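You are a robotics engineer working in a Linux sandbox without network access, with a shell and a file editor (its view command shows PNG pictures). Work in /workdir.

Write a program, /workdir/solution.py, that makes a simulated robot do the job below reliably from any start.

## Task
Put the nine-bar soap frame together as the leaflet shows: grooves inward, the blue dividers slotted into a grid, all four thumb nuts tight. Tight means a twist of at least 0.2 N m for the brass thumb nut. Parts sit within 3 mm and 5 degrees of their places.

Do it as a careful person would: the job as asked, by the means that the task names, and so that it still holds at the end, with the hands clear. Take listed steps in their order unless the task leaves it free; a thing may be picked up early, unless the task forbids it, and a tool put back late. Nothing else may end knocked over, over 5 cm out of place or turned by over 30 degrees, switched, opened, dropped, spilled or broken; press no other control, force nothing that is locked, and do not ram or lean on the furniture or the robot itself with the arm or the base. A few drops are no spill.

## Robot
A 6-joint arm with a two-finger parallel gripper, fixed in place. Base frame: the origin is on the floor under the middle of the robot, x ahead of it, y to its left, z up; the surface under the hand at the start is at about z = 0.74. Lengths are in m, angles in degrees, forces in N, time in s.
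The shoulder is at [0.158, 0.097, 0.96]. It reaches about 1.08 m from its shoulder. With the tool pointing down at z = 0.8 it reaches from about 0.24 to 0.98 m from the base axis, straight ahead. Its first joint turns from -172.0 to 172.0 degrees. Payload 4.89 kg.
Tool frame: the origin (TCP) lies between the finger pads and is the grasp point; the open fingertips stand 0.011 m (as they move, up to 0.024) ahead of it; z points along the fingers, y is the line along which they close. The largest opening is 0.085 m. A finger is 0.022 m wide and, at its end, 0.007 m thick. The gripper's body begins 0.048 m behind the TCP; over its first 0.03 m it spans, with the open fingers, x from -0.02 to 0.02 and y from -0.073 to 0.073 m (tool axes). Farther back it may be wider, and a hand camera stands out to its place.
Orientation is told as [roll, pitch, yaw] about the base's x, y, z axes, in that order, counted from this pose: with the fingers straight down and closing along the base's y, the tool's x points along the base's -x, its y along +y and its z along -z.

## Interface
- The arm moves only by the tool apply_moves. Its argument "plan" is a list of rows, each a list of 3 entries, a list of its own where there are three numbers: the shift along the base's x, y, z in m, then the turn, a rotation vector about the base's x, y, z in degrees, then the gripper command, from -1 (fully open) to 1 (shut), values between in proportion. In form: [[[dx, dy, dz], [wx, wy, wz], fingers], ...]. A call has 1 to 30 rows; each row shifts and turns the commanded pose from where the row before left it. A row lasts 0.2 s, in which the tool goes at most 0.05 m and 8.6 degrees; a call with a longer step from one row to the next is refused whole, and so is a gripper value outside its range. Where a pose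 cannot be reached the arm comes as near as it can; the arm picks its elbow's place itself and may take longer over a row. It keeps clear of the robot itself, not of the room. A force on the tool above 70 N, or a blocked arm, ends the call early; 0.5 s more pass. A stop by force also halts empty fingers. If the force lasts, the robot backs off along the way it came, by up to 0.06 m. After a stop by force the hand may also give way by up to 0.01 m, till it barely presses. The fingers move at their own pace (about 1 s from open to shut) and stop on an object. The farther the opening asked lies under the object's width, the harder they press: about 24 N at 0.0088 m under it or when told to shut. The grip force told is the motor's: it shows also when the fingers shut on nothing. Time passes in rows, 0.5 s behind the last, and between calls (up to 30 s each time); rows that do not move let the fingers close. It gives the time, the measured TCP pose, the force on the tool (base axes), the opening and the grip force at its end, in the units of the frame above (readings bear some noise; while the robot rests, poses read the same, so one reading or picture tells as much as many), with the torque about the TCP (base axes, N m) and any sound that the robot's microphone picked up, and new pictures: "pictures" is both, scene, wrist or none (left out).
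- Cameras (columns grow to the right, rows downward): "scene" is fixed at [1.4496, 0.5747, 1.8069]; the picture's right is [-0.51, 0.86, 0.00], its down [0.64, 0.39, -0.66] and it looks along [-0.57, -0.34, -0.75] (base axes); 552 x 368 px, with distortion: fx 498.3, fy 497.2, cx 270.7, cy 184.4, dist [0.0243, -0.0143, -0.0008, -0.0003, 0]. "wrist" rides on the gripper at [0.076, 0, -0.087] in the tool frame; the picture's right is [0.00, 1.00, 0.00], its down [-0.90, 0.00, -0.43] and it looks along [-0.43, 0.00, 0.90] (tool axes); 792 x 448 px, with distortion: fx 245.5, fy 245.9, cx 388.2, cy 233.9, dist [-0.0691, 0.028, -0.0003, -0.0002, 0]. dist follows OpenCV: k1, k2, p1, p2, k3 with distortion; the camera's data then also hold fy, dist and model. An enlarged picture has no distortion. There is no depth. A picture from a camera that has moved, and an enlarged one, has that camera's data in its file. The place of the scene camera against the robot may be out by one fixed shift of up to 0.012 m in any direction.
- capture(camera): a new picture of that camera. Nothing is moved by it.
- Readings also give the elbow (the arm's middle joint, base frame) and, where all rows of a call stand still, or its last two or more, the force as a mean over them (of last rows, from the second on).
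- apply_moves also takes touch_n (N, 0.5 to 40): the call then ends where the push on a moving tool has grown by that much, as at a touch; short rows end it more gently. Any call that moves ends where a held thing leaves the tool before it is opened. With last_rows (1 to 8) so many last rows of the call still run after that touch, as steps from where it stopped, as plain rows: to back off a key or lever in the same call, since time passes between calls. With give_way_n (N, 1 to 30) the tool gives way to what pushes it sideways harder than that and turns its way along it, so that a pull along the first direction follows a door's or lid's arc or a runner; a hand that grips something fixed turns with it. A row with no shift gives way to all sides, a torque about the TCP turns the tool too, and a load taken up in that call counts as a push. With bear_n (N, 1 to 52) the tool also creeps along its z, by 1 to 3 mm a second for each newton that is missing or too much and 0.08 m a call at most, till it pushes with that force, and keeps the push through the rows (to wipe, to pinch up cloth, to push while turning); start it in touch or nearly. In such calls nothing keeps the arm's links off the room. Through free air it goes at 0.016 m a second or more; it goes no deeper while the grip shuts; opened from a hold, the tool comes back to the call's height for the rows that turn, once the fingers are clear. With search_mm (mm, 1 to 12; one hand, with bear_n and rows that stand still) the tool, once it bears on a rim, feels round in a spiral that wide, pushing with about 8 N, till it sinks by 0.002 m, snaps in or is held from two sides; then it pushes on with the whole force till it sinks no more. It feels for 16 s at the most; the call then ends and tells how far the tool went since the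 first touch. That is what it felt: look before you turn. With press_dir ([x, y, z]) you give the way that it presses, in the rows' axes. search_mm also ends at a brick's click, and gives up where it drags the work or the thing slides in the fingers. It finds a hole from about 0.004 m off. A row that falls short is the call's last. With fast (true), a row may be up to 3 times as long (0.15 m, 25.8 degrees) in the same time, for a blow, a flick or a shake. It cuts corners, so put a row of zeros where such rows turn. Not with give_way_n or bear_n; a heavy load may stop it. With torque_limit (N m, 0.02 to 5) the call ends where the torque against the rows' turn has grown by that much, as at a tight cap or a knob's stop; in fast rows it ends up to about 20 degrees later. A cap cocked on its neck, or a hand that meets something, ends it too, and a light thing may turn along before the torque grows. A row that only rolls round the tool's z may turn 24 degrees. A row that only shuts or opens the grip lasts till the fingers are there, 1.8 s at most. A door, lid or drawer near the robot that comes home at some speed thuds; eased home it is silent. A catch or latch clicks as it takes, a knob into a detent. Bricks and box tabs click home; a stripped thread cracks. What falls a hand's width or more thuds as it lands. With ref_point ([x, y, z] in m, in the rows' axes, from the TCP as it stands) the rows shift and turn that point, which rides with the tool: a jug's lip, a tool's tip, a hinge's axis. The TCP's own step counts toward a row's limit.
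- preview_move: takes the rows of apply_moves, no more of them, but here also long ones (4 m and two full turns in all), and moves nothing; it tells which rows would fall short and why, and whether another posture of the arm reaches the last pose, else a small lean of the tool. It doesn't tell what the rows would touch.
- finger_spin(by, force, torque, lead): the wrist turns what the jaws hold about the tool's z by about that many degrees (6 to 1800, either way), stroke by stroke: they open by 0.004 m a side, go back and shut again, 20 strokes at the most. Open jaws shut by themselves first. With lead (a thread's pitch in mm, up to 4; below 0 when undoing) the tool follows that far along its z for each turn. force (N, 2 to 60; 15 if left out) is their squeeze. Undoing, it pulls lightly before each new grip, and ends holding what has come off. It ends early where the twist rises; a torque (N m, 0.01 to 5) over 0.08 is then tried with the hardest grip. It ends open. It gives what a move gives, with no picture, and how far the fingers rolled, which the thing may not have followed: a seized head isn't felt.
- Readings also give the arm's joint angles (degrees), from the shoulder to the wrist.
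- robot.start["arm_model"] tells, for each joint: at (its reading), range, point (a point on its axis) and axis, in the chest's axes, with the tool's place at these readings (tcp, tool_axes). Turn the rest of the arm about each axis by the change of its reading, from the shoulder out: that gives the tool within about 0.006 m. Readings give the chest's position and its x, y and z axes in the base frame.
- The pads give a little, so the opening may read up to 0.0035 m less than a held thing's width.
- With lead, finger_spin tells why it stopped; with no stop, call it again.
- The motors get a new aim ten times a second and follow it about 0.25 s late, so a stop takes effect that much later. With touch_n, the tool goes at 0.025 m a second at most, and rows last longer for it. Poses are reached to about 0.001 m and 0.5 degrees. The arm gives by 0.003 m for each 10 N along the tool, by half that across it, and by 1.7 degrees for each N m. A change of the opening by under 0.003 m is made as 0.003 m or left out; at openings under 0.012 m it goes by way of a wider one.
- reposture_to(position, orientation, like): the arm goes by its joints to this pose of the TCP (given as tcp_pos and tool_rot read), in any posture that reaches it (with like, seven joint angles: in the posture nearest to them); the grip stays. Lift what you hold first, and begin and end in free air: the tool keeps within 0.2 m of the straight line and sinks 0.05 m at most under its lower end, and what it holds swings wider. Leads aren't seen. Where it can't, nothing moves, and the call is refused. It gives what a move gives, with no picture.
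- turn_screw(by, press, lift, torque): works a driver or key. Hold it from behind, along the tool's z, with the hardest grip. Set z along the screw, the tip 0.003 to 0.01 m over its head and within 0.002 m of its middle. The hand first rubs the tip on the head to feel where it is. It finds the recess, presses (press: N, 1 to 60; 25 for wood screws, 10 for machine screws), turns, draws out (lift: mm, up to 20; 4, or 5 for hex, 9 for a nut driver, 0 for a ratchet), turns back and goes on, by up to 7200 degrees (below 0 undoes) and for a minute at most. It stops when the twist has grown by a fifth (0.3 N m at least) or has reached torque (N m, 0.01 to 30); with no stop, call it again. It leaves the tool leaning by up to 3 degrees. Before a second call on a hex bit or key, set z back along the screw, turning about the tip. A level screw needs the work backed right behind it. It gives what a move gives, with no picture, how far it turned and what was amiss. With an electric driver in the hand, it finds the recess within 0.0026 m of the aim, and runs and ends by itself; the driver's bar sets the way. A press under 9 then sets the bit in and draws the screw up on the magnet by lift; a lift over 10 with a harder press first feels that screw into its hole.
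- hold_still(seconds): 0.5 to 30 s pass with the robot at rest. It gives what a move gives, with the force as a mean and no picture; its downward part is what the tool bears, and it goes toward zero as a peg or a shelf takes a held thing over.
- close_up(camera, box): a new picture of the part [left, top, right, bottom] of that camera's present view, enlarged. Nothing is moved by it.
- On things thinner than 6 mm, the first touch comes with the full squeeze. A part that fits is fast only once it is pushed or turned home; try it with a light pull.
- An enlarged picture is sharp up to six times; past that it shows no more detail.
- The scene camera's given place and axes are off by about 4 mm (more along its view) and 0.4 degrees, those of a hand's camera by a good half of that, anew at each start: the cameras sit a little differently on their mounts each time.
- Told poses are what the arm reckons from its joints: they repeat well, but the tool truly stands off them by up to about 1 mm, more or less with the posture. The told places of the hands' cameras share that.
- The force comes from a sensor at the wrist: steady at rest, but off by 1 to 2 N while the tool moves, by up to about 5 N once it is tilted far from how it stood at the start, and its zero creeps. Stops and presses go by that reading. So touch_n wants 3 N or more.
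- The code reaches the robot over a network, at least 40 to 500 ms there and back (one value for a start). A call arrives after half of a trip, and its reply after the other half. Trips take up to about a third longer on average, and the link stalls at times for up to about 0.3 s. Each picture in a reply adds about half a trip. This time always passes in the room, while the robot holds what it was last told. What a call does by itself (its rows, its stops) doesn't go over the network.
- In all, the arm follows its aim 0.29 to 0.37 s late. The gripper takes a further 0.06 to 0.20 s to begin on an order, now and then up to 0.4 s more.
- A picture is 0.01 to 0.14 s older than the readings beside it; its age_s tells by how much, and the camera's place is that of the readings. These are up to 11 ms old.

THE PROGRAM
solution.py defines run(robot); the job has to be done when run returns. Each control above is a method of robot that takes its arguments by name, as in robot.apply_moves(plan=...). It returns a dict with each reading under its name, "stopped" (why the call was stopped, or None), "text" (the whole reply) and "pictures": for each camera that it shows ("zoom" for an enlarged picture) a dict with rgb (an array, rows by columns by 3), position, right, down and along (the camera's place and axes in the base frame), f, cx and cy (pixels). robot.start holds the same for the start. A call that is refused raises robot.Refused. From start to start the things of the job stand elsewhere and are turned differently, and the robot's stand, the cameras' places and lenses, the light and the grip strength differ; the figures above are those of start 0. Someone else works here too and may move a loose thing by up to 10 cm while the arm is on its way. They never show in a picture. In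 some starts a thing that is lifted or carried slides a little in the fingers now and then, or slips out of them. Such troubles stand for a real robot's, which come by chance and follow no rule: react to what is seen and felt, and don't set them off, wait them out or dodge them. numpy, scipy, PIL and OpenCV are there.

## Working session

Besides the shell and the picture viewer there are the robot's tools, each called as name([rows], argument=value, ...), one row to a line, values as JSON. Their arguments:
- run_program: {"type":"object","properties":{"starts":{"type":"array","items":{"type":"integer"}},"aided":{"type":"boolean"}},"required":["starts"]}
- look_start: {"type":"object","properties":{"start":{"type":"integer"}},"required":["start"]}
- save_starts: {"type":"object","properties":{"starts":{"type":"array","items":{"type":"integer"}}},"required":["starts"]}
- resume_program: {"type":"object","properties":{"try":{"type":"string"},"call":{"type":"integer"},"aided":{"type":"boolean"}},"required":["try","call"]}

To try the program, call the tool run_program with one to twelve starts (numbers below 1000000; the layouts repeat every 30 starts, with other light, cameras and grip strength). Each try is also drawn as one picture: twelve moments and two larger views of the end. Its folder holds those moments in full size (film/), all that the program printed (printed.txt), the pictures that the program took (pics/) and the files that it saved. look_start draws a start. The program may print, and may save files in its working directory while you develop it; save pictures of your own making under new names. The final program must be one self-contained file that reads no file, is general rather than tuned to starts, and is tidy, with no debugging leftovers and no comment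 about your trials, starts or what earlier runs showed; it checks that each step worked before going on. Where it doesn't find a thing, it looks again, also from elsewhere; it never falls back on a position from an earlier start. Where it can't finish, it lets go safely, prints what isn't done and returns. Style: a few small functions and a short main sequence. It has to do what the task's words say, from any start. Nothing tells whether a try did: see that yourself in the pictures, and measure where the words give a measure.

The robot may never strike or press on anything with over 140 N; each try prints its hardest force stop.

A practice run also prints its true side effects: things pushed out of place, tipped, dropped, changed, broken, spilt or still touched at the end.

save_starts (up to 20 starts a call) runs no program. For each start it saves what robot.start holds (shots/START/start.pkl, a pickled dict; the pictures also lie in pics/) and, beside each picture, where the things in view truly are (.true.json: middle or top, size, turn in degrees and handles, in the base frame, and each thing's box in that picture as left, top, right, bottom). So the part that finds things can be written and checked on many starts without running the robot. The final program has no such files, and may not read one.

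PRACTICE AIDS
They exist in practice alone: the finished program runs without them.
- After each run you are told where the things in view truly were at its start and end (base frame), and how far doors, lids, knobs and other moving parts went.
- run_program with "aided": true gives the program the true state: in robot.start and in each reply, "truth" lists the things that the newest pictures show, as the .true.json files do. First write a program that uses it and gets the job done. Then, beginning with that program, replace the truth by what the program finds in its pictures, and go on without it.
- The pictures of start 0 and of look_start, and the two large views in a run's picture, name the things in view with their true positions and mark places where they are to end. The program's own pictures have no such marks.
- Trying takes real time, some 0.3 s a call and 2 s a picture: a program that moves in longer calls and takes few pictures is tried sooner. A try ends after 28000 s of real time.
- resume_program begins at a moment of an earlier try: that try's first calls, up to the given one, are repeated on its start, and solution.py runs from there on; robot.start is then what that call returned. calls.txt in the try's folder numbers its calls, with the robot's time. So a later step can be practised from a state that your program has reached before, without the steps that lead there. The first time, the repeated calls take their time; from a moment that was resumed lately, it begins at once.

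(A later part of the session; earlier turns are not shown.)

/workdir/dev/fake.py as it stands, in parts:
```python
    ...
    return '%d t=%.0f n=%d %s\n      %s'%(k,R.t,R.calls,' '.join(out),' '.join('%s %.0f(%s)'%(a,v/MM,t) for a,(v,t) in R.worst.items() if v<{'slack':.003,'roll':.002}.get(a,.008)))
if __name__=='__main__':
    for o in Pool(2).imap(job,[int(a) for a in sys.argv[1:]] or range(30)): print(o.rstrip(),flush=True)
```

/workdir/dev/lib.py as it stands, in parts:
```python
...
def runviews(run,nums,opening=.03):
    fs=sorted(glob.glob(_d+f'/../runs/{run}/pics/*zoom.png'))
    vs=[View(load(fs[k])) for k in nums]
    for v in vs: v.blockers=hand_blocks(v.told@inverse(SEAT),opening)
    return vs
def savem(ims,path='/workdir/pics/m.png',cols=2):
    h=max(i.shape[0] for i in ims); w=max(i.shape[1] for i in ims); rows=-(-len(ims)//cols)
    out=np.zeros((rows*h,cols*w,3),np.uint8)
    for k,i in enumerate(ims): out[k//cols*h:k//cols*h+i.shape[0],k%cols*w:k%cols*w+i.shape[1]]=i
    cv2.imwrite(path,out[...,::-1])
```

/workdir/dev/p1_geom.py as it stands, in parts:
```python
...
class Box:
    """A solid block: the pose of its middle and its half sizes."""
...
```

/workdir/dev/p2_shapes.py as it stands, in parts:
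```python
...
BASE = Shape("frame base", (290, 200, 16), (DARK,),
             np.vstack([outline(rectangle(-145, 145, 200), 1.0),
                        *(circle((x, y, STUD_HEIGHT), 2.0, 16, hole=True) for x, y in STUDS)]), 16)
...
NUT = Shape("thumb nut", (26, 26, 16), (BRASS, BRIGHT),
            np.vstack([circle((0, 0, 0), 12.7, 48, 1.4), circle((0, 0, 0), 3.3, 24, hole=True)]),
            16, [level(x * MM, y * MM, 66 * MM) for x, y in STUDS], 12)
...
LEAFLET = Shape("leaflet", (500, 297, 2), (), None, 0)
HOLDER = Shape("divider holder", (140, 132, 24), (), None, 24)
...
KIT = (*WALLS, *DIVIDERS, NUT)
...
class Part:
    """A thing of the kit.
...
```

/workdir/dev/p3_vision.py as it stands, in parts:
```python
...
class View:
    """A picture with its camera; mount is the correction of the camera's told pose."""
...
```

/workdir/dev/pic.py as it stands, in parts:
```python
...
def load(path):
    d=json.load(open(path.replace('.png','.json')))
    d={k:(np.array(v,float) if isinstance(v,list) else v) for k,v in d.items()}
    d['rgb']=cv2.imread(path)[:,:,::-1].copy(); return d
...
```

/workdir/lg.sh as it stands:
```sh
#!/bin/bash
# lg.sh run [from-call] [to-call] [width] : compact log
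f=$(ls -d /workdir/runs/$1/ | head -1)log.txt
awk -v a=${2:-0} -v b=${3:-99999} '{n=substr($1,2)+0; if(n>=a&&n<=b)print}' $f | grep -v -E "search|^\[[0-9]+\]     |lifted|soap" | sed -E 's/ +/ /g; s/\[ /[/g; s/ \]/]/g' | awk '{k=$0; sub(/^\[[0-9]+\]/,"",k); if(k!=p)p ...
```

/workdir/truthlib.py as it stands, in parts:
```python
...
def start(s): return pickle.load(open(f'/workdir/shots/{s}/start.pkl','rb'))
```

run_program(starts=[0,6,19,25,16,12,1,9,27,3,2,18], aided=true)

```text
start 0: the program ran to its end; ended at 296 s after 156 calls; force stops 0; side effects: none; picture: runs/024_start0/film.png
truly, at the start (base frame, m): frame base middle [0.694, 0.068, 0.779], turned 177.0 degrees; long wall middle [0.903, 0.129, 0.765], turned 93.0 degrees; end wall middle [0.893, -0.103, 0.765], turned 176.0 degrees; long divider strip middle [0.485, 0.083, 0.78], turned -94.0 degrees; short divider strip middle [0.418, 0.088, 0.78], turned -94.0 degrees; long wall middle [1.004, 0.155, 0.765], turned 68.0 degrees; end wall middle [0.422, -0.074, 0.765], turned 11.0 degrees; long divider strip middle [0.451, 0.086, 0.78], turned -94.0 degrees; short divider strip middle [0.384, 0.091, 0.78], turned -94.0 degrees; brass thumb nut middle [0.743, 0.214, 0.748], turned -160.0 degrees; brass thumb nut middle [0.446, 0.251, 0.748], turned 159.0 degrees; brass thumb nut middle [0.576, 0.263, 0.748], turned 24.0 degrees; brass thumb nut middle [0.509, 0.245, 0.748], turned 71.0 degrees; leaflet middle [0.652, -0.242, 0.873], turned -179.0 degrees; divider holder middle [0.434, 0.087, 0.752], turned 176.0 degrees
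truly, at the end (base frame, m): frame base middle [0.694, 0.068, 0.779], turned 177.0 degrees; long wall middle [0.898, 0.13, 0.765], turned 94.0 degrees; end wall middle [0.595, 0.065, 0.763], turned -70.0 degrees; long divider strip middle [0.484, 0.083, 0.78], turned -94.0 degrees; short divider strip middle [0.415, 0.089, 0.78], turned -95.0 degrees; long wall middle [0.789, 0.035, 0.801], turned 18.0 degrees; end wall middle [0.428, -0.114, 0.747], turned 18.0 degrees; long divider strip middle [0.45, 0.086, 0.78], turned -94.0 degrees; short divider strip middle [0.381, 0.091, 0.78], turned -95.0 degrees; brass thumb nut middle [0.492, 0.001, 0.752], turned 106.0 degrees; brass thumb nut middle [0.446, 0.251, 0.748], turned 159.0 degrees; brass thumb nut middle [0.568, 0.133, 0.779], turned 10.0 degrees; brass thumb nut middle [0.532, 0.131, 0.753], turned 122.0 degrees; divider holder middle [0.433, 0.087, 0.752], turned 175.0 degrees; leaflet middle [0.652, -0.242, 0.873], turned -179.0 degrees

start 6: the program ran to its end; ended at 406 s after 173 calls; force stops 0; side effects: none; picture: runs/024_start6/film.png
truly, at the start (base frame, m): frame base middle [0.795, 0.003, 0.779], turned -175.0 degrees; long wall middle [1.002, -0.016, 0.765], turned 92.0 degrees; end wall middle [0.839, -0.181, 0.765], turned -21.0 degrees; long divider strip middle [0.58, -0.007, 0.78], turned -81.0 degrees; short divider strip middle [0.514, -0.018, 0.78], turned -81.0 degrees; long wall middle [1.054, 0.029, 0.765], turned 87.0 degrees; end wall middle [0.649, -0.18, 0.765], turned -158.0 degrees; long divider strip middle [0.546, -0.013, 0.78], turned -81.0 degrees; short divider strip middle [0.48, -0.024, 0.78], turned -81.0 degrees; brass thumb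 nut middle [0.831, 0.178, 0.748], turned 92.0 degrees; brass thumb nut middle [0.895, 0.17, 0.748], turned 93.0 degrees; brass thumb nut middle [0.568, 0.151, 0.748], turned -60.0 degrees; brass thumb nut middle [0.639, 0.153, 0.748], turned 118.0 degrees
truly, at the end (base frame, m): frame base middle [0.795, 0.003, 0.779], turned -175.0 degrees; long wall middle [0.984, -0.016, 0.75], turned 94.0 degrees; end wall middle [0.727, -0.003, 0.763], turned -96.0 degrees; long divider strip middle [0.579, -0.006, 0.78], turned -82.0 degrees; short divider strip middle [0.513, -0.017, 0.78], turned -81.0 degrees; long wall middle [1.085, 0.026, 0.75], turned 87.0 degrees; end wall middle [0.639, -0.061, 0.76], turned -106.0 degrees; long divider strip middle [0.545, -0.013, 0.78], turned -82.0 degrees; short divider strip middle [0.48, -0.023, 0.78], turned -81.0 degrees; brass thumb nut middle [0.895, 0.021, 0.764], turned 88.0 degrees; brass thumb nut middle [0.922, -0.001, 0.764], turned 58.0 degrees; brass thumb nut middle [0.568, 0.151, 0.748], turned -60.0 degrees; brass thumb nut middle [0.859, -0.016, 0.764], turned 109.0 degrees; leaflet middle [0.788, -0.346, 0.873], turned -179.0 degrees

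start 19: the program ran to its end; ended at 295 s after 158 calls; force stops 0; side effects: none; picture: runs/024_start19/film.png
truly, at the start (base frame, m): frame base middle [0.646, 0.278, 0.779], turned -45.0 degrees; long wall middle [0.518, 0.419, 0.765], turned -138.0 degrees; end wall middle [0.627, 0.571, 0.765], turned 129.0 degrees; long divider strip middle [0.754, 0.08, 0.78], turned 48.0 degrees; short divider strip middle [0.804, 0.035, 0.78], turned 48.0 degrees; long wall middle [0.451, 0.439, 0.765], turned -131.0 degrees; end wall middle [0.755, 0.402, 0.765], turned 112.0 degrees; long divider strip middle [0.779, 0.057, 0.78], turned 48.0 degrees; short divider strip middle [0.829, 0.013, 0.78], turned 48.0 degrees; brass thumb nut middle [0.426, 0.558, 0.748], turned 115.0 degrees; brass thumb nut middle [0.465, 0.27, 0.748], turned 160.0 degrees; brass thumb nut middle [0.586, 0.127, 0.748], turned -153.0 degrees; brass thumb nut middle [0.639, 0.056, 0.748], turned -47.0 degrees
truly, at the end (base frame, m): frame base middle [0.646, 0.278, 0.779], turned -45.0 degrees; long wall middle [0.539, 0.352, 0.781], turned -107.0 degrees; end wall middle [0.651, 0.434, 0.76], turned 111.0 degrees; long divider strip middle [0.754, 0.08, 0.78], turned 48.0 degrees; short divider strip middle [0.804, 0.035, 0.78], turned 48.0 degrees; long wall middle [0.457, 0.398, 0.75], turned -122.0 degrees; end wall middle [0.749, 0.216, 0.763], turned 59.0 degrees; long divider strip middle [0.779, 0.057, 0.78], turned 48.0 degrees; short divider strip middle [0.829, 0.013, 0.78], turned 48.0 degrees; brass thumb nut middle [0.426, 0.558, 0.748], turned 115.0 degrees; brass thumb nut middle [0.452, 0.282, 0.753], turned -133.0 degrees; brass thumb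 nut middle [0.631, 0.126, 0.748], turned -158.0 degrees; brass thumb nut middle [0.676, 0.123, 0.82], turned -38.0 degrees; rose clay soap bar middle [0.234, 0.487, 0.77], turned -44.0 degrees; rose clay soap bar middle [0.275, 0.531, 0.77], turned -47.0 degrees; rose clay soap bar middle [0.314, 0.577, 0.77], turned -46.0 degrees

start 25: the program ran to its end; ended at 386 s after 188 calls; force stops 0; side effects: none; picture: runs/024_start25/film.png
truly, at the start (base frame, m): frame base middle [0.769, 0.018, 0.779], turned -179.0 degrees; long wall middle [1.077, 0.081, 0.765], turned 77.0 degrees; end wall middle [0.985, -0.168, 0.765], turned -7.0 degrees; long divider strip middle [0.549, 0.054, 0.78], turned -88.0 degrees; short divider strip middle [0.482, 0.051, 0.78], turned -88.0 degrees; long wall middle [0.999, 0.039, 0.765], turned 87.0 degrees; end wall middle [0.53, -0.114, 0.765], turned -179.0 degrees; long divider strip middle [0.515, 0.053, 0.78], turned -88.0 degrees; short divider strip middle [0.448, 0.05, 0.78], turned -88.0 degrees; brass thumb nut middle [0.606, 0.167, 0.748], turned 90.0 degrees; brass thumb nut middle [0.697, -0.134, 0.748], turned 140.0 degrees; brass thumb nut middle [0.767, 0.207, 0.748], turned -84.0 degrees; brass thumb nut middle [0.673, 0.231, 0.748], turned -82.0 degrees; divider holder middle [0.498, 0.052, 0.752], turned -178.0 degrees
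truly, at the end (base frame, m): frame base middle [0.769, 0.018, 0.779], turned -179.0 degrees; long wall middle [0.768, 0.106, 0.781], turned -179.0 degrees; end wall middle [0.736, -0.018, 0.763], turned -9.0 degrees; long divider strip middle [0.549, 0.054, 0.78], turned -88.0 degrees; short divider strip middle [0.482, 0.051, 0.78], turned -88.0 degrees; long wall middle [0.772, -0.071, 0.781], turned 1.0 degrees; end wall middle [0.521, -0.1, 0.747], turned -176.0 degrees; long divider strip middle [0.515, 0.053, 0.78], turned -88.0 degrees; short divider strip middle [0.448, 0.05, 0.78], turned -88.0 degrees; brass thumb nut middle [0.716, 0.078, 0.764], turned 29.0 degrees; brass thumb nut middle [0.866, -0.131, 0.75], turned 118.0 degrees; brass thumb nut middle [0.807, 0.139, 0.748], turned 82.0 degrees; brass thumb nut middle [0.673, 0.231, 0.748], turned -82.0 degrees

start 16: the program ran to its end; ended at 393 s after 202 calls; force stops 0; side effects: none; picture: runs/024_start16/film.png
truly, at the start (base frame, m): frame base middle [0.501, -0.441, 0.779], turned -138.0 degrees; long wall middle [0.655, -0.262, 0.765], turned 148.0 degrees; end wall middle [0.671, -0.474, 0.765], turned 37.0 degrees; long divider strip middle [0.342, -0.543, 0.78], turned -48.0 degrees; short divider strip middle [0.292, -0.588, 0.78], turned -48.0 degrees; long wall middle [0.73, -0.154, 0.765], turned -46.0 degrees; end wall middle [0.518, -0.643, 0.765], turned -120.0 degrees; long divider strip middle [0.316, -0.566, 0.78], turned -48.0 degrees; short divider strip middle [0.267, -0.61, 0.78], turned -48.0 degrees; brass thumb nut middle [0.676, -0.174, 0.748], turned 115.0 degrees; brass thumb nut middle [0.464, -0.23, 0.748], turned 129.0 degrees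; brass thumb nut middle [0.226, -0.455, 0.748], turned -91.0 degrees; brass thumb nut middle [0.176, -0.527, 0.748], turned -53.0 degrees; rose clay soap bar middle [0.699, -0.022, 0.77], turned -134.0 degrees; rose clay soap bar middle [0.743, -0.063, 0.77], turned -137.0 degrees
truly, at the end (base frame, m): frame base middle [0.501, -0.441, 0.779], turned -138.0 degrees; long wall middle [0.559, -0.507, 0.781], turned 42.0 degrees; end wall middle [0.45, -0.488, 0.805], turned -21.0 degrees; long divider strip middle [0.342, -0.543, 0.78], turned -48.0 degrees; short divider strip middle [0.292, -0.588, 0.78], turned -48.0 degrees; long wall middle [0.441, -0.376, 0.781], turned -138.0 degrees; end wall middle [0.513, -0.636, 0.747], turned -147.0 degrees; long divider strip middle [0.316, -0.566, 0.78], turned -48.0 degrees; short divider strip middle [0.267, -0.61, 0.78], turned -48.0 degrees; brass thumb nut middle [0.666, -0.308, 0.748], turned 98.0 degrees; brass thumb nut middle [0.512, -0.24, 0.748], turned -68.0 degrees; brass thumb nut middle [0.43, -0.439, 0.764], turned -1.0 degrees; brass thumb nut middle [0.176, -0.527, 0.748], turned -53.0 degrees; divider holder middle [0.304, -0.577, 0.752], turned -138.0 degrees; leaflet middle [0.66, -0.74, 0.873], turned -139.0 degrees

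start 12: the program ran to its end; ended at 310 s after 145 calls; force stops 0; side effects: none; picture: runs/024_start12/film.png
truly, at the start (base frame, m): frame base middle [0.726, 0.035, 0.779], turned -179.0 degrees; long wall middle [0.941, 0.055, 0.765], turned 102.0 degrees; end wall middle [0.901, -0.139, 0.765], turned -162.0 degrees; long divider strip middle [0.528, 0.017, 0.78], turned -88.0 degrees; short divider strip middle [0.461, 0.015, 0.78], turned -88.0 degrees; long wall middle [1.107, 0.02, 0.765], turned 91.0 degrees; end wall middle [0.706, -0.132, 0.765], turned -20.0 degrees; long divider strip middle [0.494, 0.016, 0.78], turned -88.0 degrees; short divider strip middle [0.427, 0.014, 0.78], turned -88.0 degrees; brass thumb nut middle [0.832, 0.226, 0.748], turned 88.0 degrees; brass thumb nut middle [0.774, 0.186, 0.748], turned -131.0 degrees; brass thumb nut middle [0.447, 0.178, 0.748], turned -26.0 degrees; brass thumb nut middle [0.635, 0.184, 0.748], turned -47.0 degrees; divider holder middle [0.477, 0.016, 0.752], turned -178.0 degrees; leaflet middle [0.694, -0.294, 0.873], turned -178.0 degrees
truly, at the end (base frame, m): frame base middle [0.726, 0.035, 0.779], turned -179.0 degrees; long wall middle [0.728, -0.053, 0.781], turned 1.0 degrees; end wall middle [0.644, 0.023, 0.808], turned -92.0 degrees; long divider strip middle [0.528, 0.017, 0.78], turned -88.0 degrees; long wall middle [0.724, 0.123, 0.781], turned -179.0 degrees; end wall middle [0.599, 0.03, 0.789], turned -84.0 degrees; long divider strip middle [0.494, 0.016, 0.78], turned -88.0 degrees; short divider strip middle [0.427, 0.014, 0.78], turned -88.0 degrees; brass thumb nut middle [0.902, 0.185, 0.748], turned 85.0 degrees; brass thumb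 nut middle [0.773, 0.186, 0.748], turned -125.0 degrees; brass thumb nut middle [0.447, 0.178, 0.748], turned -26.0 degrees; brass thumb nut middle [0.635, 0.184, 0.748], turned -47.0 degrees; rose clay soap bar middle [1.179, 0.19, 0.77], turned -179.0 degrees; rose clay soap bar middle [1.181, 0.13, 0.77], turned 178.0 degrees

start 1: the program ran to its end; ended at 1408 s after 357 calls; force stops 0; side effects: none; picture: runs/024_start1/film.png
truly, at the start (base frame, m): frame base middle [0.785, 0.023, 0.779], turned -179.0 degrees; long wall middle [0.974, 0.051, 0.765], turned 90.0 degrees; end wall middle [0.941, -0.14, 0.765], turned 2.0 degrees; long divider strip middle [0.593, 0.037, 0.78], turned -97.0 degrees; short divider strip middle [0.526, 0.045, 0.78], turned -97.0 degrees; long wall middle [1.131, 0.044, 0.765], turned 98.0 degrees; end wall middle [0.601, -0.104, 0.765], turned 178.0 degrees; long divider strip middle [0.559, 0.041, 0.78], turned -97.0 degrees; short divider strip middle [0.493, 0.049, 0.78], turned -97.0 degrees; brass thumb nut middle [1.059, 0.06, 0.748], turned -146.0 degrees; brass thumb nut middle [0.882, 0.176, 0.748], turned -16.0 degrees; brass thumb nut middle [0.714, 0.209, 0.748], turned -41.0 degrees; brass thumb nut middle [0.562, 0.212, 0.748], turned 3.0 degrees; divider holder middle [0.542, 0.043, 0.752], turned 173.0 degrees
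truly, at the end (base frame, m): frame base middle [0.785, 0.023, 0.779], turned -179.0 degrees; long wall middle [0.787, -0.065, 0.781], turned 0.0 degrees; end wall middle [0.941, -0.14, 0.765], turned 2.0 degrees; long divider strip middle [0.593, 0.037, 0.78], turned -97.0 degrees; short divider strip middle [0.526, 0.045, 0.78], turned -97.0 degrees; long wall middle [1.115, 0.042, 0.75], turned 98.0 degrees; end wall middle [0.601, -0.104, 0.765], turned 178.0 degrees; long divider strip middle [0.559, 0.041, 0.78], turned -97.0 degrees; short divider strip middle [0.493, 0.049, 0.78], turned -97.0 degrees; brass thumb nut middle [1.059, 0.06, 0.748], turned -146.0 degrees; brass thumb nut middle [0.882, 0.176, 0.748], turned -16.0 degrees; brass thumb nut middle [0.714, 0.209, 0.748], turned -41.0 degrees; brass thumb nut middle [0.562, 0.212, 0.748], turned 3.0 degrees; leaflet middle [0.759, -0.294, 0.873], turned 173.0 degrees
Trouble: the fingers did not get hold of the long wall
Trouble: no long wall is to be seen within reach
Trouble: no long wall is to be seen within reach
Trouble: no long wall is to be seen within reach
Trouble: no long wall is to be seen within reach
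Trouble: no long wall is to be seen within reach

start 9: the program ran to its end; ended at 716 s after 312 calls; force stops 0; side effects: none; picture: runs/024_start9/film.png
truly, at the start (base frame, m): frame base middle [0.852, -0.107, 0.779], turned -180.0 degrees; long wall middle [1.049, -0.13, 0.765], turned 93.0 degrees; end wall middle [0.886, -0.326, 0.765], turned -10.0 degrees; long divider strip middle [0.648, -0.105, 0.78], turned -83.0 degrees; short divider strip middle [0.581, -0.112, 0.78], turned -83.0 degrees; long wall middle [1.103, -0.19, 0.765], turned -86.0 degrees; end wall middle [0.685, -0.328, 0.765], turned 164.0 degrees; long divider strip middle [0.614, -0.109, 0.78], turned -83.0 degrees; short divider strip middle [0.547, -0.116, 0.78], turned -83.0 degrees; brass thumb nut middle [0.96, 0.035, 0.748], turned -110.0 degrees; brass thumb nut middle [0.573, 0.042, 0.748], turned 49.0 degrees; brass thumb nut middle [0.646, 0.052, 0.748], turned 24.0 degrees; brass thumb nut middle [0.794, 0.05, 0.748], turned -64.0 degrees; divider holder middle [0.597, -0.11, 0.752], turned -173.0 degrees
truly, at the end (base frame, m): frame base middle [0.809, -0.107, 0.779], turned -179.0 degrees; long wall middle [0.809, -0.195, 0.781], turned 1.0 degrees; end wall middle [0.921, -0.106, 0.781], turned 91.0 degrees; long divider strip middle [0.643, -0.095, 0.788], turned -85.0 degrees; short divider strip middle [0.575, -0.111, 0.78], turned -86.0 degrees; long wall middle [0.807, -0.019, 0.781], turned -180.0 degrees; end wall middle [0.695, -0.107, 0.781], turned -89.0 degrees; long divider strip middle [0.801, -0.116, 0.783], turned -173.0 degrees; short divider strip middle [0.811, -0.094, 0.783], turned 153.0 degrees; brass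 thumb nut middle [0.864, 0.017, 0.748], turned -110.0 degrees; brass thumb nut middle [0.573, 0.042, 0.748], turned 49.0 degrees; brass thumb nut middle [0.645, 0.052, 0.748], turned 17.0 degrees; brass thumb nut middle [0.699, 0.037, 0.748], turned 134.0 degrees; divider holder middle [0.594, -0.11, 0.752], turned -176.0 degrees
Trouble: the long wall is no longer in the hand
Trouble: the end wall is no longer in the hand

start 27: the program ran to its end; ended at 595 s after 253 calls; force stops 0; side effects: none; picture: runs/024_start27/film.png
truly, at the start (base frame, m): frame base middle [0.808, -0.015, 0.779], turned -178.0 degrees; long wall middle [0.994, -0.013, 0.765], turned 92.0 degrees; end wall middle [0.824, -0.201, 0.765], turned -174.0 degrees; long divider strip middle [0.603, -0.032, 0.78], turned -81.0 degrees; short divider strip middle [0.537, -0.043, 0.78], turned -81.0 degrees; long wall middle [1.055, -0.147, 0.765], turned -86.0 degrees; end wall middle [0.626, -0.219, 0.765], turned -178.0 degrees; long divider strip middle [0.57, -0.038, 0.78], turned -81.0 degrees; short divider strip middle [0.504, -0.048, 0.78], turned -81.0 degrees; brass thumb nut middle [0.966, 0.181, 0.748], turned 134.0 degrees; brass thumb nut middle [0.898, 0.139, 0.748], turned -107.0 degrees; brass thumb nut middle [0.787, 0.149, 0.748], turned -153.0 degrees; brass thumb nut middle [0.527, 0.101, 0.748], turned 178.0 degrees; divider holder middle [0.553, -0.04, 0.752], turned -171.0 degrees; leaflet middle [0.769, -0.358, 0.873], turned -176.0 degrees
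truly, at the end (base frame, m): frame base middle [0.808, -0.015, 0.779], turned -178.0 degrees; long wall middle [0.812, -0.102, 0.781], turned 2.0 degrees; end wall middle [0.922, -0.01, 0.781], turned 92.0 degrees; long divider strip middle [0.809, 0.039, 0.811], turned 165.0 degrees; short divider strip middle [0.634, -0.008, 0.79], turned 152.0 degrees; long wall middle [0.806, 0.074, 0.781], turned -178.0 degrees; end wall middle [0.696, -0.017, 0.781], turned -88.0 degrees; long divider strip middle [0.611, -0.033, 0.765], turned -82.0 degrees; short divider strip middle [0.751, -0.026, 0.809], turned 122.0 degrees; brass thumb nut middle [0.966, 0.181, 0.748], turned 134.0 degrees; brass thumb nut middle [0.987, 0.122, 0.748], turned -117.0 degrees; brass thumb nut middle [0.787, 0.149, 0.748], turned -153.0 degrees; brass thumb nut middle [0.527, 0.101, 0.748], turned 178.0 degrees; rose clay soap bar middle [1.229, 0.14, 0.77], turned -179.0 degrees; rose clay soap bar middle [1.231, 0.08, 0.77], turned 178.0 degrees; rose clay soap bar middle [1.236, 0.02, 0.77], turned 179.0 degrees

start 3: the program ran to its end; ended at 1376 s after 348 calls; force stops 0; side effects: none; picture: runs/024_start3/film.png
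truly, at the start (base frame, m): frame base middle [0.74, 0.047, 0.779], turned 180.0 degrees; long wall middle [1.104, 0.024, 0.765], turned -92.0 degrees; end wall middle [0.765, -0.116, 0.765], turned -8.0 degrees; long divider strip middle [0.55, 0.111, 0.78], turned -96.0 degrees; short divider strip middle [0.483, 0.117, 0.78], turned -96.0 degrees; long wall middle [1.042, 0.036, 0.765], turned 82.0 degrees; end wall middle [0.515, -0.101, 0.765], turned 4.0 degrees; long divider strip middle [0.516, 0.114, 0.78], turned -96.0 degrees; short divider strip middle [0.449, 0.121, 0.78], turned -96.0 degrees; brass thumb nut middle [0.967, 0.051, 0.748], turned 167.0 degrees; brass thumb nut middle [0.833, 0.196, 0.748], turned -23.0 degrees; brass thumb nut middle [0.929, 0.203, 0.748], turned -33.0 degrees; brass thumb nut middle [0.924, -0.065, 0.748], turned 41.0 degrees; leaflet middle [0.78, -0.319, 0.873], turned 176.0 degrees
truly, at the end (base frame, m): frame base middle [0.74, 0.047, 0.779], turned -180.0 degrees; long wall middle [1.09, 0.024, 0.75], turned -92.0 degrees; end wall middle [0.765, -0.116, 0.765], turned -8.0 degrees; long divider strip middle [0.55, 0.111, 0.78], turned -96.0 degrees; short divider strip middle [0.483, 0.117, 0.78], turned -96.0 degrees; long wall middle [0.74, -0.04, 0.781], turned 0.0 degrees; end wall middle [0.515, -0.101, 0.765], turned 4.0 degrees; long divider strip middle [0.516, 0.114, 0.78], turned -96.0 degrees; short divider strip middle [0.449, 0.121, 0.78], turned -96.0 degrees; brass thumb nut middle [0.967, 0.051, 0.748], turned 167.0 degrees; brass thumb nut middle [0.833, 0.196, 0.748], turned -23.0 degrees; brass thumb nut middle [0.929, 0.203, 0.748], turned -33.0 degrees; brass thumb nut middle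 [0.924, -0.065, 0.748], turned 41.0 degrees; leaflet middle [0.78, -0.319, 0.873], turned 176.0 degrees
Trouble: the fingers did not get hold of the long wall
Trouble: no long wall is to be seen within reach
Trouble: no long wall is to be seen within reach
Trouble: no long wall is to be seen within reach
Trouble: no long wall is to be seen within reach
Trouble: no long wall is to be seen within reach

start 2: the program ran to its end; ended at 1166 s after 378 calls; force stops 0; side effects: none; picture: runs/024_start2/film.png
truly, at the start (base frame, m): frame base middle [0.728, 0.042, 0.779], turned 180.0 degrees; long wall middle [0.95, 0.072, 0.765], turned 87.0 degrees; end wall middle [1.072, -0.086, 0.765], turned 79.0 degrees; long divider strip middle [0.53, 0.037, 0.78], turned -90.0 degrees; short divider strip middle [0.463, 0.037, 0.78], turned -90.0 degrees; long wall middle [1.01, 0.04, 0.765], turned 90.0 degrees; end wall middle [0.609, -0.106, 0.765], turned 175.0 degrees; long divider strip middle [0.496, 0.037, 0.78], turned -90.0 degrees; short divider strip middle [0.429, 0.037, 0.78], turned -90.0 degrees; brass thumb nut middle [0.777, -0.102, 0.748], turned 120.0 degrees; brass thumb nut middle [0.836, 0.205, 0.748], turned -143.0 degrees; brass thumb nut middle [0.542, 0.216, 0.748], turned -71.0 degrees; brass thumb nut middle [0.727, 0.204, 0.748], turned 82.0 degrees; leaflet middle [0.724, -0.26, 0.873], turned -176.0 degrees; divider holder middle [0.479, 0.037, 0.752], turned -180.0 degrees
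truly, at the end (base frame, m): frame base middle [0.728, 0.042, 0.779], turned 180.0 degrees; long wall middle [0.729, -0.046, 0.781], turned 0.0 degrees; end wall middle [0.729, 0.043, 0.781], turned 16.0 degrees; long divider strip middle [0.53, 0.037, 0.78], turned -90.0 degrees; short divider strip middle [0.463, 0.037, 0.78], turned -90.0 degrees; long wall middle [0.729, 0.131, 0.781], turned 180.0 degrees; end wall middle [0.616, 0.043, 0.781], turned -90.0 degrees; long divider strip middle [0.496, 0.037, 0.78], turned -90.0 degrees; short divider strip middle [0.429, 0.037, 0.78], turned -90.0 degrees; brass thumb nut middle [0.777, -0.102, 0.748], turned 120.0 degrees; brass thumb nut middle [0.836, 0.205, 0.748], turned -143.0 degrees; brass thumb nut middle [0.542, 0.216, 0.748], turned -71.0 degrees; brass thumb nut middle [0.727, 0.204, 0.748], turned 82.0 degrees; divider holder middle [0.479, 0.037, 0.752], turned -180.0 degrees; leaflet middle [0.724, -0.26, 0.873], turned -176.0 degrees
Trouble: the arm was stopped on its way: stopped in row 14: the held thing left the tool; the commanded pose is now the measured one
Trouble: the end wall is no longer where it was seen
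Trouble: the end wall is no longer where it was seen
Trouble: the end wall is no longer where it was seen
Trouble: no end wall is to be seen within reach
Trouble: the end wall is no longer where it was seen

start 18: the program ran to its end; ended at 505 s after 260 calls; force stops 0; side effects: none; picture: runs/024_start18/film.png
truly, at the start (base frame, m): frame base middle [0.419, 0.606, 0.779], turned -6.0 degrees; long wall middle [0.207, 0.584, 0.765], turned -96.0 degrees; end wall middle [0.266, 0.764, 0.765], turned -178.0 degrees; long divider strip middle [0.613, 0.65, 0.78], turned 89.0 degrees; short divider strip middle [0.68, 0.649, 0.78], turned 89.0 degrees; long wall middle [0.13, 0.61, 0.765], turned -95.0 degrees; end wall middle [0.475, 0.778, 0.765], turned 0.0 degrees; long divider strip middle [0.647, 0.65, 0.78], turned 89.0 degrees; short divider strip middle [0.714, 0.648, 0.78], turned 89.0 degrees; brass thumb nut middle [0.074, 0.673, 0.748], turned 6.0 degrees; brass thumb nut middle [0.398, 0.438, 0.748], turned 139.0 degrees; brass thumb nut middle [0.558, 0.433, 0.748], turned -138.0 degrees; brass thumb nut middle [0.506, 0.44, 0.748], turned 99.0 degrees; rose clay soap bar middle [-0.036, 0.58, 0.77], turned -1.0 degrees; rose clay soap bar middle [-0.031, 0.52, 0.77], turned -2.0 degrees; rose clay soap bar middle [-0.029, 0.64, 0.77], turned 2.0 degrees
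truly, at the end (base frame, m): frame base middle [0.419, 0.606, 0.779], turned -6.0 degrees; long wall middle [0.428, 0.694, 0.781], turned 174.0 degrees; end wall middle [0.308, 0.617, 0.781], turned -95.0 degrees; long divider strip middle [0.61, 0.649, 0.78], turned 89.0 degrees; short divider strip middle [0.68, 0.649, 0.78], turned 89.0 degrees; long wall middle [0.411, 0.519, 0.781], turned -6.0 degrees; end wall middle [0.532, 0.596, 0.781], turned 85.0 degrees; long divider strip middle [0.645, 0.649, 0.78], turned 89.0 degrees; short divider strip middle [0.463, 0.611, 0.784], turned 95.0 degrees; brass thumb nut middle [0.074, 0.673, 0.748], turned 6.0 degrees; brass thumb nut middle [0.394, 0.441, 0.748], turned 124.0 degrees; brass thumb nut middle [0.457, 0.469, 0.748], turned -171.0 degrees; brass thumb nut middle [0.352, 0.493, 0.748], turned -104.0 degrees
```

```bash
cd /workdir; grep -h DROP runs/024_start*/log.txt | wc -l; for s in 1 3 12 ; do echo == $s; ./lg.sh 024_start$s 36 54 170 | grep -v settle| head -22; done; grep -H -E "rolled|TROUBLE|STOP" runs/024_start{0,6,19,25,16,12,9,27,2,18}/log.txt | cut -c9-170
```

```text
47
== 1
[36] TRUE held long wall top [-1. 0. -8.] tilt 1 tool [-0.2, -0.3, 0.3] z [0.823, 0.874]
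[37] TRUE held long wall top [-1. 1. -7.] tilt 1 tool [0.0, -0.3, 0.5] z [0.823, 0.874]
[38] TRUE held long wall top [-0. 0. -7.] tilt 1 tool [0.0, -0.3, 0.5] z [0.822, 0.874]
[39] TRUE held long wall top [-0. 1. -7.] tilt 1 tool [0.0, -0.3, 0.5] z [0.823, 0.874]
[40] TRUE held long wall top [-1. 0. -8.] tilt 1 tool [0.0, -0.3, 0.5] z [0.823, 0.874]
[41] TRUE held long wall top [-1. 0. -8.] tilt 1 tool [0.0, -0.3, 0.5] z [0.812, 0.863]
[41] descend 11.0 of 11.0 None [0.0, 0.3, -1.8] [-0.06, -0.03, 0.0] [-0.24 0.1 11. -0. 0. -0.]
[42] TRUE held long wall top [-1. 0. -8.] tilt 1 tool [0.0, -0.3, 0.5] z [0.812, 0.863]
[42] grip 0.99 [-0.03 -0.05 0.19 0.01 -0.14 -0.02] now [-0.12 -0.12 -7.07] width 20.2
[43] TRUE held long wall top [-1. 0. -8.] tilt 1 tool [0.0, -0.3, 0.5] z [0.761, 0.812]
[43] descend 51.1 of 51.0 None [-0.2, 0.6, -2.6] [-0.08, -0.02, 0.01] [0.27 0.1 51.1 -0. 0. -0.]
[44] TRUE held long wall top [-1. 0. -7.] tilt 0 tool [-0.1, -0.2, 0.5] z [0.756, 0.806]
[44] descend 5.3 of 6.9 None [-0.2, 0.2, 0.2] [-0.07, -0.27, -0.02] [0.03 0.1 5.3 0.1 0.1 -0.]
[45] TRUE new long wall [0.787, -0.065, 0.781] 0.0 tilt 0 [0.756, 0.806]
[48] approach long wall (0, 44, 0) room 6 cost 47 1.0 [1130.1 44.4 790.] yaw 98.60 [0.09 -0.08 0.05]
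[53] approach long wall (0, 44, 0) room 6 cost 47 1.0 [1129.8 44.6 790.] yaw 98.59 [0.22 0.21 -0.01]
[54] TRUE new long wall [1.116, 0.042, 0.766] 99.0 tilt 8 [0.74, 0.792]
[54] rolled 0.0292 [1.5, 1.0, 22.3] None
== 3
[36] TRUE new long wall [0.74, -0.04, 0.781] 0.0 tilt 0 [0.756, 0.806]
[39] approach long wall (15, -36, 0) room 8 cost 41 1.0 [1102.8 23.9 790.] yaw -92.13 [0.98 -0.22 -0.01]
[44] approach long wall (15, -36, 0) room 8 cost 41 0.99 [1103. 23.8 790.] yaw -92.16 [0.05 0.19 -0.03]
[45] TRUE new long wall [1.089, 0.024, 0.766] -92.0 tilt 11 [0.74, 0.793]
[45] rolled 0.0279 [0.1, 0.3, 14.6] None
[46] closed 0.0279 21.4 [-0.2, 0.1, 14.3] [-0.12, -0.08, 0.0]
[48] TRUE new long wall [1.09, 0.024, 0.75] -92.0 tilt 90 [0.74, 0.76]
[48] TROUBLE the fingers did not get hold of the long wall
[54] frame [0.93 0.74] [0.44 0.53 -0.11 -0.02 -0. 0.04]
== 12
[38] approach long wall (-15, 36, 0) room 5 cost 56 0.86 [1106.2 19.3 790.] yaw 91.33 [0.52 -0.2 -0.02]
[43] approach long wall (-15, 36, 0) room 5 cost 56 1.0 [1106.5 20. 790.] yaw 91.38 [0.67 -0.24 0.05]
[44] STOP stopped in row 20: the held thing left the tool; the commanded pose is now the measured one [1.0792, 0.0348, 0.7795] 0.0336
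[44] TRUE new long wall [1.088, 0.019, 0.764] 91.0 tilt 48 [0.74, 0.788]
[44] rolled 0.0336 [0.4, 1.4, 0.1] stopped in row 20: the held thing left the tool; the commanded pose is now the measured one
[45] TRUE held long wall top [-16. -0. -7.] tilt 37 tool [36.1, -0.1, -88.6] z [0.74, 0.792]
[45] closed 0.02 37.5 [2.1, 1.1, 3.0] [-0.16, -0.07, -0.11]
[46] TRUE held long wall top [-15. -0. -7.] tilt 36 tool [35.8, -0.1, -88.6] z [0.804, 0.856]
[47] TRUE held long wall top [-15. -0. -7.] tilt 36 tool [35.8, -0.1, -88.6] z [0.803, 0.856]
[47] grip 1.0 [-0.2 0.35 -0.2 0.01 0.06 0.06] now [-15.65 -0.35 -7.03] width 20.0
[48] TRUE held long wall top [-17. 0. -7.] tilt 0 tool [-0.2, 0.0, 1.4] z [0.867, 0.919]
[49] frame [0.95 0.68] [0.18 0.4 0.42 -0. -0. 0.05]
[50] TRUE held long wall top [-16. 0. -7.] tilt 0 tool [-0.2, 0.0, 1.4] z [0.834, 0.886]
[51] grip 0.99 [-0.08 0.06 0.13 0.01 0.14 -0.05] now [-15.74 -0.41 -7.16] width 20.0
[52] TRUE held long wall top [-16. 1. -7.] tilt 0 tool [-0.2, 0.0, 1.4] z [0.822, 0.874]
[53] TRUE held long wall top [-16. -0. -7.] tilt 1 tool [0.3, 0.3, 1.4] z [0.822, 0.875]
[54] TRUE held long wall top [-16. 0. -7.] tilt 0 tool [-0.1, 0.1, 1.4] z [0.823, 0.874]
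_start0/log.txt:[21] STOP stopped in row 8: the held thing left the tool; the commanded pose is now the measured one [0.9031, 0.1285, 0.8473] 0.0
_start0/log.txt:[21] TROUBLE the long wall is no longer in the hand
_start0/log.txt:[29]   rolled 0.024 [0.1, -0.2, 0.0] None
_start6/log.txt:[20]   rolled 0.0252 [1.0, 0.4, 0.5] None
_start6/log.txt:[44] STOP stopped in row 13: the held thing left the tool; the commanded pose is now the measured one [1.0386, 0.0292, 0.7828] 0.0229
_start6/log.txt:[44]   rolled 0.0229 [1.0, 0.3, 0.2] stopped in row 13: the held thing left the tool; the commanded pose is now the measured one
_start19/log.txt:[156] TROUBLE the thumb nut is no longer where it was seen
_start25/log.txt:[20]   rolled 0.0244 [0.8, -0.4, 1.0] None
_start25/log.txt:[44]   rolled 0.0248 [1.6, 1.1, 1.0] None
_start16/log.txt:[122]   rolled 0.0189 [0.3, 0.1, 0.4] None
_start12/log.txt:[44] STOP stopped in row 20: the held thing left the tool; the commanded pose is now the measured one [1.0792, 0.0348, 0.7795] 0.0336
_start12/log.txt:[44]   rolled 0.0336 [0.4, 1.4, 0.1] stopped in row 20: the held thing left the tool; the commanded pose is now the measured one
_start12/log.txt:[139] TROUBLE the thumb nut is no longer where it was seen
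_start12/log.txt:[143] TROUBLE the thumb nut is no longer where it was seen
_start9/log.txt:[20]   rolled 0.0226 [0.2, -0.4, 0.4] None
_start9/log.txt:[22] STOP stopped in row 5: the held thing left the tool; the commanded pose is now the measured one [1.034, -0.13, 0.8277] 0.0
_start9/log.txt:[22] TROUBLE the long wall is no longer in the hand
_start9/log.txt:[37]   rolled 0.0222 [0.3, -0.1, -0.1] None
_start9/log.txt:[61]   rolled 0.0273 [-2.3, 0.0, 17.0] None
_start9/log.txt:[109] STOP stopped in row 9: the held thing left the tool; the commanded pose is now the measured one [0.6848, -0.3282, 0.8477] 0.0
_start9/log.txt:[109] TROUBLE the end wall is no longer in the hand
_start9/log.txt:[250] TROUBLE the short divider is no longer where it was seen
_start27/log.txt:[21]   rolled 0.0256 [-0.3, -0.6, 1.1] None
_start27/log.txt:[43]   rolled 0.0253 [-0.3, -1.2, 0.2] None
_start27/log.txt:[243] TROUBLE the thumb nut is no longer where it was seen
_start27/log.txt:[247] TROUBLE the thumb nut is no longer where it was seen
_start27/log.txt:[251] TROUBLE the thumb nut is no longer where it was seen
_start2/log.txt:[48]   rolled 0.0232 [0.4, -0.4, -0.5] None
_start2/log.txt:[104]   rolled 0.0181 [-0.2, 0.2, -0.1] None
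_start2/log.txt:[129]   rolled 0.0196 [-0.8, -0.9, -0.2] None
_start2/log.txt:[142] STOP stopped in row 14: the held thing left the tool; the commanded pose is now the measured one [0.7139, 0.0387, 0.8427] 0.0
_start2/log.txt:[142] TROUBLE the arm was stopped on its way: stopped in row 14: the held thing left the tool; the commanded pose is now the measured one
_start2/log.txt:[204] TROUBLE the end wall is no longer where it was seen
_start2/log.txt:[218] TROUBLE the end wall is no longer where it was seen
_start2/log.txt:[274] TROUBLE the end wall is no longer where it was seen
_start2/log.txt:[334] TROUBLE no end wall is to be seen within reach
_start2/log.txt:[378] TROUBLE the end wall is no longer where it was seen
```

```bash
cd /workdir
grep DROP runs/024_start*/log.txt | sed -E 's/runs.024_start//; s/.log.txt:\[[0-9]+\] DROP//; s/ +/ /g' | cut -c1-150
cat > dev/drops.py <<'EOF'
from lib import *
import pickle
SH={s.name:s for s in (*KIT,BASE,LEAFLET,HOLDER)}
def unpack(d):
    v=View.__new__(View); v.image=d['image'].astype(np.float32); v.told=d['told']; v.mount=d['mount']; v.focal=d['focal']; v.centre=d['centre']; v.lens=np.zeros(5); v.blockers=[Box(*b) for b in d['blockers']]; return v
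def mk(ps): return [Part(SH[n],p,seat=None if s is None else SH[n].seats[s]) for n,p,s in ps]
def drop(key,run='024'):
    s,k=key.split(':'); d=pickle.load(open(f'/workdir/runs/{run}_start{s}/drop{k}.pkl','rb'))
    for n in ('wide','near','close'): d[n]=[unpack(x) for x in d[n]]
    for n in ('frame','loose','leaflet','holder'): d[n]=mk(d[n])
    d['shape']=SH[d['shape']]; d['key']=key; return d
def keys(run='024'): return sorted((re.sub(r'.*start(\d+)/drop(\d+).pkl',r'\1:\2',f) for f in glob.glob(f'/workdir/runs/{run}_start*/drop*.pkl')),key=lambda k:[int(x) for x in k.split(':')])
def label(im,t):
    im=np.ascontiguousarray(im.astype(np.uint8)); cv2.putText(im,t,(3,16),0,.55,(255,0,0),2); return im
def fitin(im,w,h):
    s=min(w/im.shape[1],h/im.shape[0]); return cv2.resize(im,None,fx=s,fy=s,interpolation=cv2.INTER_AREA)
if __name__=='__main__':
    ims={True:[],False:[]}
    for k in keys():
        d=drop(k); v=(d['close'] or d['wide'])[len(d['close'] or d['wide'])//2]
        ims[d['shape'] is NUT].append(label(fitin(v.image,330,250) if d['shape'] is not NUT else fitin(v.image,260,160),k))
    savem(ims[False],'/workdir/pics/m1.png',5); savem(ims[True],'/workdir/pics/m2.png',6)
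EOF
cd dev; python3 drops.py
```

```text
0 0 long wall at [0.74 0.01 0.89] [([0.898, 0.13, 0.765], 94.0, 0, [0.74, 0.79]), ([0.789, 0.035, 0.801], 18.0, 8, [0.756, 0.845])]
0 1 end wall at [0.58 0.07 0.89] [([0.593, 0.064, 0.763], -71.0, 90, [0.756, 0.771])]
0 2 end wall at [ 0.42 -0.07 0.89] [([0.428, -0.114, 0.747], 18.0, 90, [0.74, 0.755])]
0 3 thumb nut at [ 0.56 -0.01 0.87] [([0.492, 0.001, 0.752], 106.0, 159, [0.739, 0.765])]
0 4 thumb nut at [0.54 0.1 0.87] [([0.532, 0.131, 0.753], 116.0, 89, [0.739, 0.767])]
0 5 thumb nut at [0.56 0.09 0.87] [([0.568, 0.133, 0.779], 10.0, 0, [0.771, 0.787])]
12 0 end wall at [0.61 0.03 0.87] [([0.599, 0.03, 0.789], -84.0, 89, [0.756, 0.822])]
12 1 end wall at [0.61 0.03 0.87] [([0.644, 0.023, 0.808], -92.0, 20, [0.756, 0.859])]
12 2 thumb nut at [0.78 0.17 0.87] [([0.773, 0.186, 0.748], -125.0, 0, [0.74, 0.756])]
16 0 end wall at [ 0.48 -0.59 0.89] [([0.513, -0.636, 0.747], -147.0, 90, [0.74, 0.755])]
16 1 end wall at [ 0.42 -0.52 0.89] [([0.45, -0.488, 0.805], -21.0, 19, [0.756, 0.855])]
16 2 thumb nut at [ 0.56 -0.33 0.87] [([0.512, -0.24, 0.748], -68.0, 180, [0.74, 0.756])]
16 3 thumb nut at [ 0.66 -0.36 0.87] [([0.666, -0.308, 0.748], 98.0, 0, [0.74, 0.756])]
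16 4 thumb nut at [ 0.47 -0.43 0.87] [([0.43, -0.439, 0.764], -1.0, 0, [0.756, 0.772])]
18 0 long divider at [0.6 0.63 0.9 ] [([0.613, 0.649, 0.78], 89.0, 0, [0.748, 0.812]), ([0.647, 0.65, 0.78], 89.0, 0, [0.748, 0.812])]
18 1 short divider at [0.42 0.61 0.9 ] [([0.68, 0.649, 0.78], 89.0, 0, [0.748, 0.812]), ([0.463, 0.611, 0.784], 95.0, 93, [0.755, 0.813])]
18 2 thumb nut at [0.41 0.49 0.87] [([0.457, 0.469, 0.748], -171.0, 0, [0.74, 0.756])]
18 3 thumb nut at [0.32 0.52 0.87] [([0.352, 0.493, 0.748], -104.0, 180, [0.74, 0.756])]
18 4 thumb nut at [0.36 0.47 0.87] [([0.394, 0.441, 0.748], 124.0, 0, [0.74, 0.756])]
19 0 long wall at [0.55 0.32 0.89] [([0.539, 0.352, 0.781], -107.0, 0, [0.756, 0.806])]
19 1 long wall at [0.51 0.34 0.89] [([0.457, 0.398, 0.75], -122.0, 90, [0.74, 0.76])]
19 2 end wall at [0.73 0.2 0.87] [([0.749, 0.216, 0.763], 59.0, 90, [0.756, 0.771])]
19 3 end wall at [0.68 0.38 0.89] [([0.651, 0.434, 0.76], 111.0, 78, [0.74, 0.781])]
19 4 thumb nut at [0.68 0.12 0.87] [([0.452, 0.282, 0.753], -133.0, 90, [0.736, 0.77]), ([0.676, 0.123, 0.82], -38.0, 0, [0.812, 0.828])]
19 5 thumb nut at [0.68 0.12 0.87] [([0.631, 0.126, 0.748], -158.0, 0, [0.74, 0.756])]
25 0 end wall at [ 0.54 -0.1 0.89] [([0.521, -0.1, 0.747], -176.0, 90, [0.74, 0.755])]
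25 1 end wall at [0.73 0.02 0.88] [([0.736, -0.018, 0.763], -9.0, 90, [0.756, 0.771])]
25 2 thumb nut at [ 0.9 -0.07 0.87] [([0.866, -0.131, 0.75], 118.0, 37, [0.734, 0.767])]
25 3 thumb nut at [0.76 0.04 0.87] [([0.716, 0.078, 0.764], 29.0, 0, [0.756, 0.772])]
25 4 thumb nut at [0.83 0.07 0.87] [([0.807, 0.139, 0.748], 82.0, 180, [0.74, 0.756])]
27 0 long divider at [0.79 0.01 0.88] [([0.805, 0.01, 0.813], -177.0, 14, [0.755, 0.87])]
27 1 long divider at [ 0.62 -0.04 0.9 ] [([0.61, -0.033, 0.765], -82.0, 90, [0.764, 0.767])]
27 2 short divider at [ 0.77 -0.02 0.9 ] [([0.748, -0.024, 0.81], 121.0, 30, [0.755, 0.865])]
27 3 short divider at [ 0.71 -0.02 0.9 ] [([0.634, -0.008, 0.79], 152.0, 81, [0.762, 0.817])]
6 0 long wall at [ 0.96 -0.03 0.89] [([0.984, -0.016, 0.75], 94.0, 90, [0.74, 0.76])]
6 1 long wall at [1. 0.01 0.89] [([1.085, 0.026, 0.75], 87.0, 90, [0.74, 0.76])]
6 2 end wall at [ 0.68 -0.01 0.87] [([0.727, -0.004, 0.763], -96.0, 90, [0.756, 0.771])]
6 3 end wall at [ 0.67 -0.06 0.89] [([0.68, -0.038, 0.998], 72.0, 46, [0.922, 1.074]), ([0.693, -0.064, 0.998], -18.0, 46, [0.922, 1.074]), ([0.666, -
6 4 thumb nut at [ 0.91 -0.02 0.87] [([0.895, 0.021, 0.764], 88.0, 0, [0.756, 0.772])]
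6 5 thumb nut at [ 0.92 -0.02 0.87] [([0.922, -0.001, 0.764], 58.0, 0, [0.756, 0.772])]
6 6 thumb nut at [ 0.9 -0.05 0.87] [([0.859, -0.016, 0.764], 109.0, 0, [0.756, 0.772])]
9 0 long divider at [ 0.68 -0.09 0.9 ] [([0.645, -0.095, 0.788], -83.0, 8, [0.742, 0.835])]
9 1 long divider at [ 0.79 -0.08 0.88] [([0.801, -0.083, 0.813], -173.0, 14, [0.755, 0.871])]
9 2 short divider at [ 0.73 -0.11 0.9 ] [([0.575, -0.111, 0.78], -86.0, 4, [0.748, 0.812]), ([0.811, -0.094, 0.783], 152.0, 98, [0.761, 0.805])]
9 3 thumb nut at [0.83 0.01 0.87] [([0.864, 0.017, 0.748], -110.0, 0, [0.74, 0.756])]
9 4 thumb nut at [0.65 0.04 0.87] [([0.645, 0.052, 0.748], 17.0, 0, [0.74, 0.756])]
9 5 thumb nut at [ 0.67 -0.02 0.87] [([0.699, 0.037, 0.748], 134.0, 180, [0.74, 0.756])]
```

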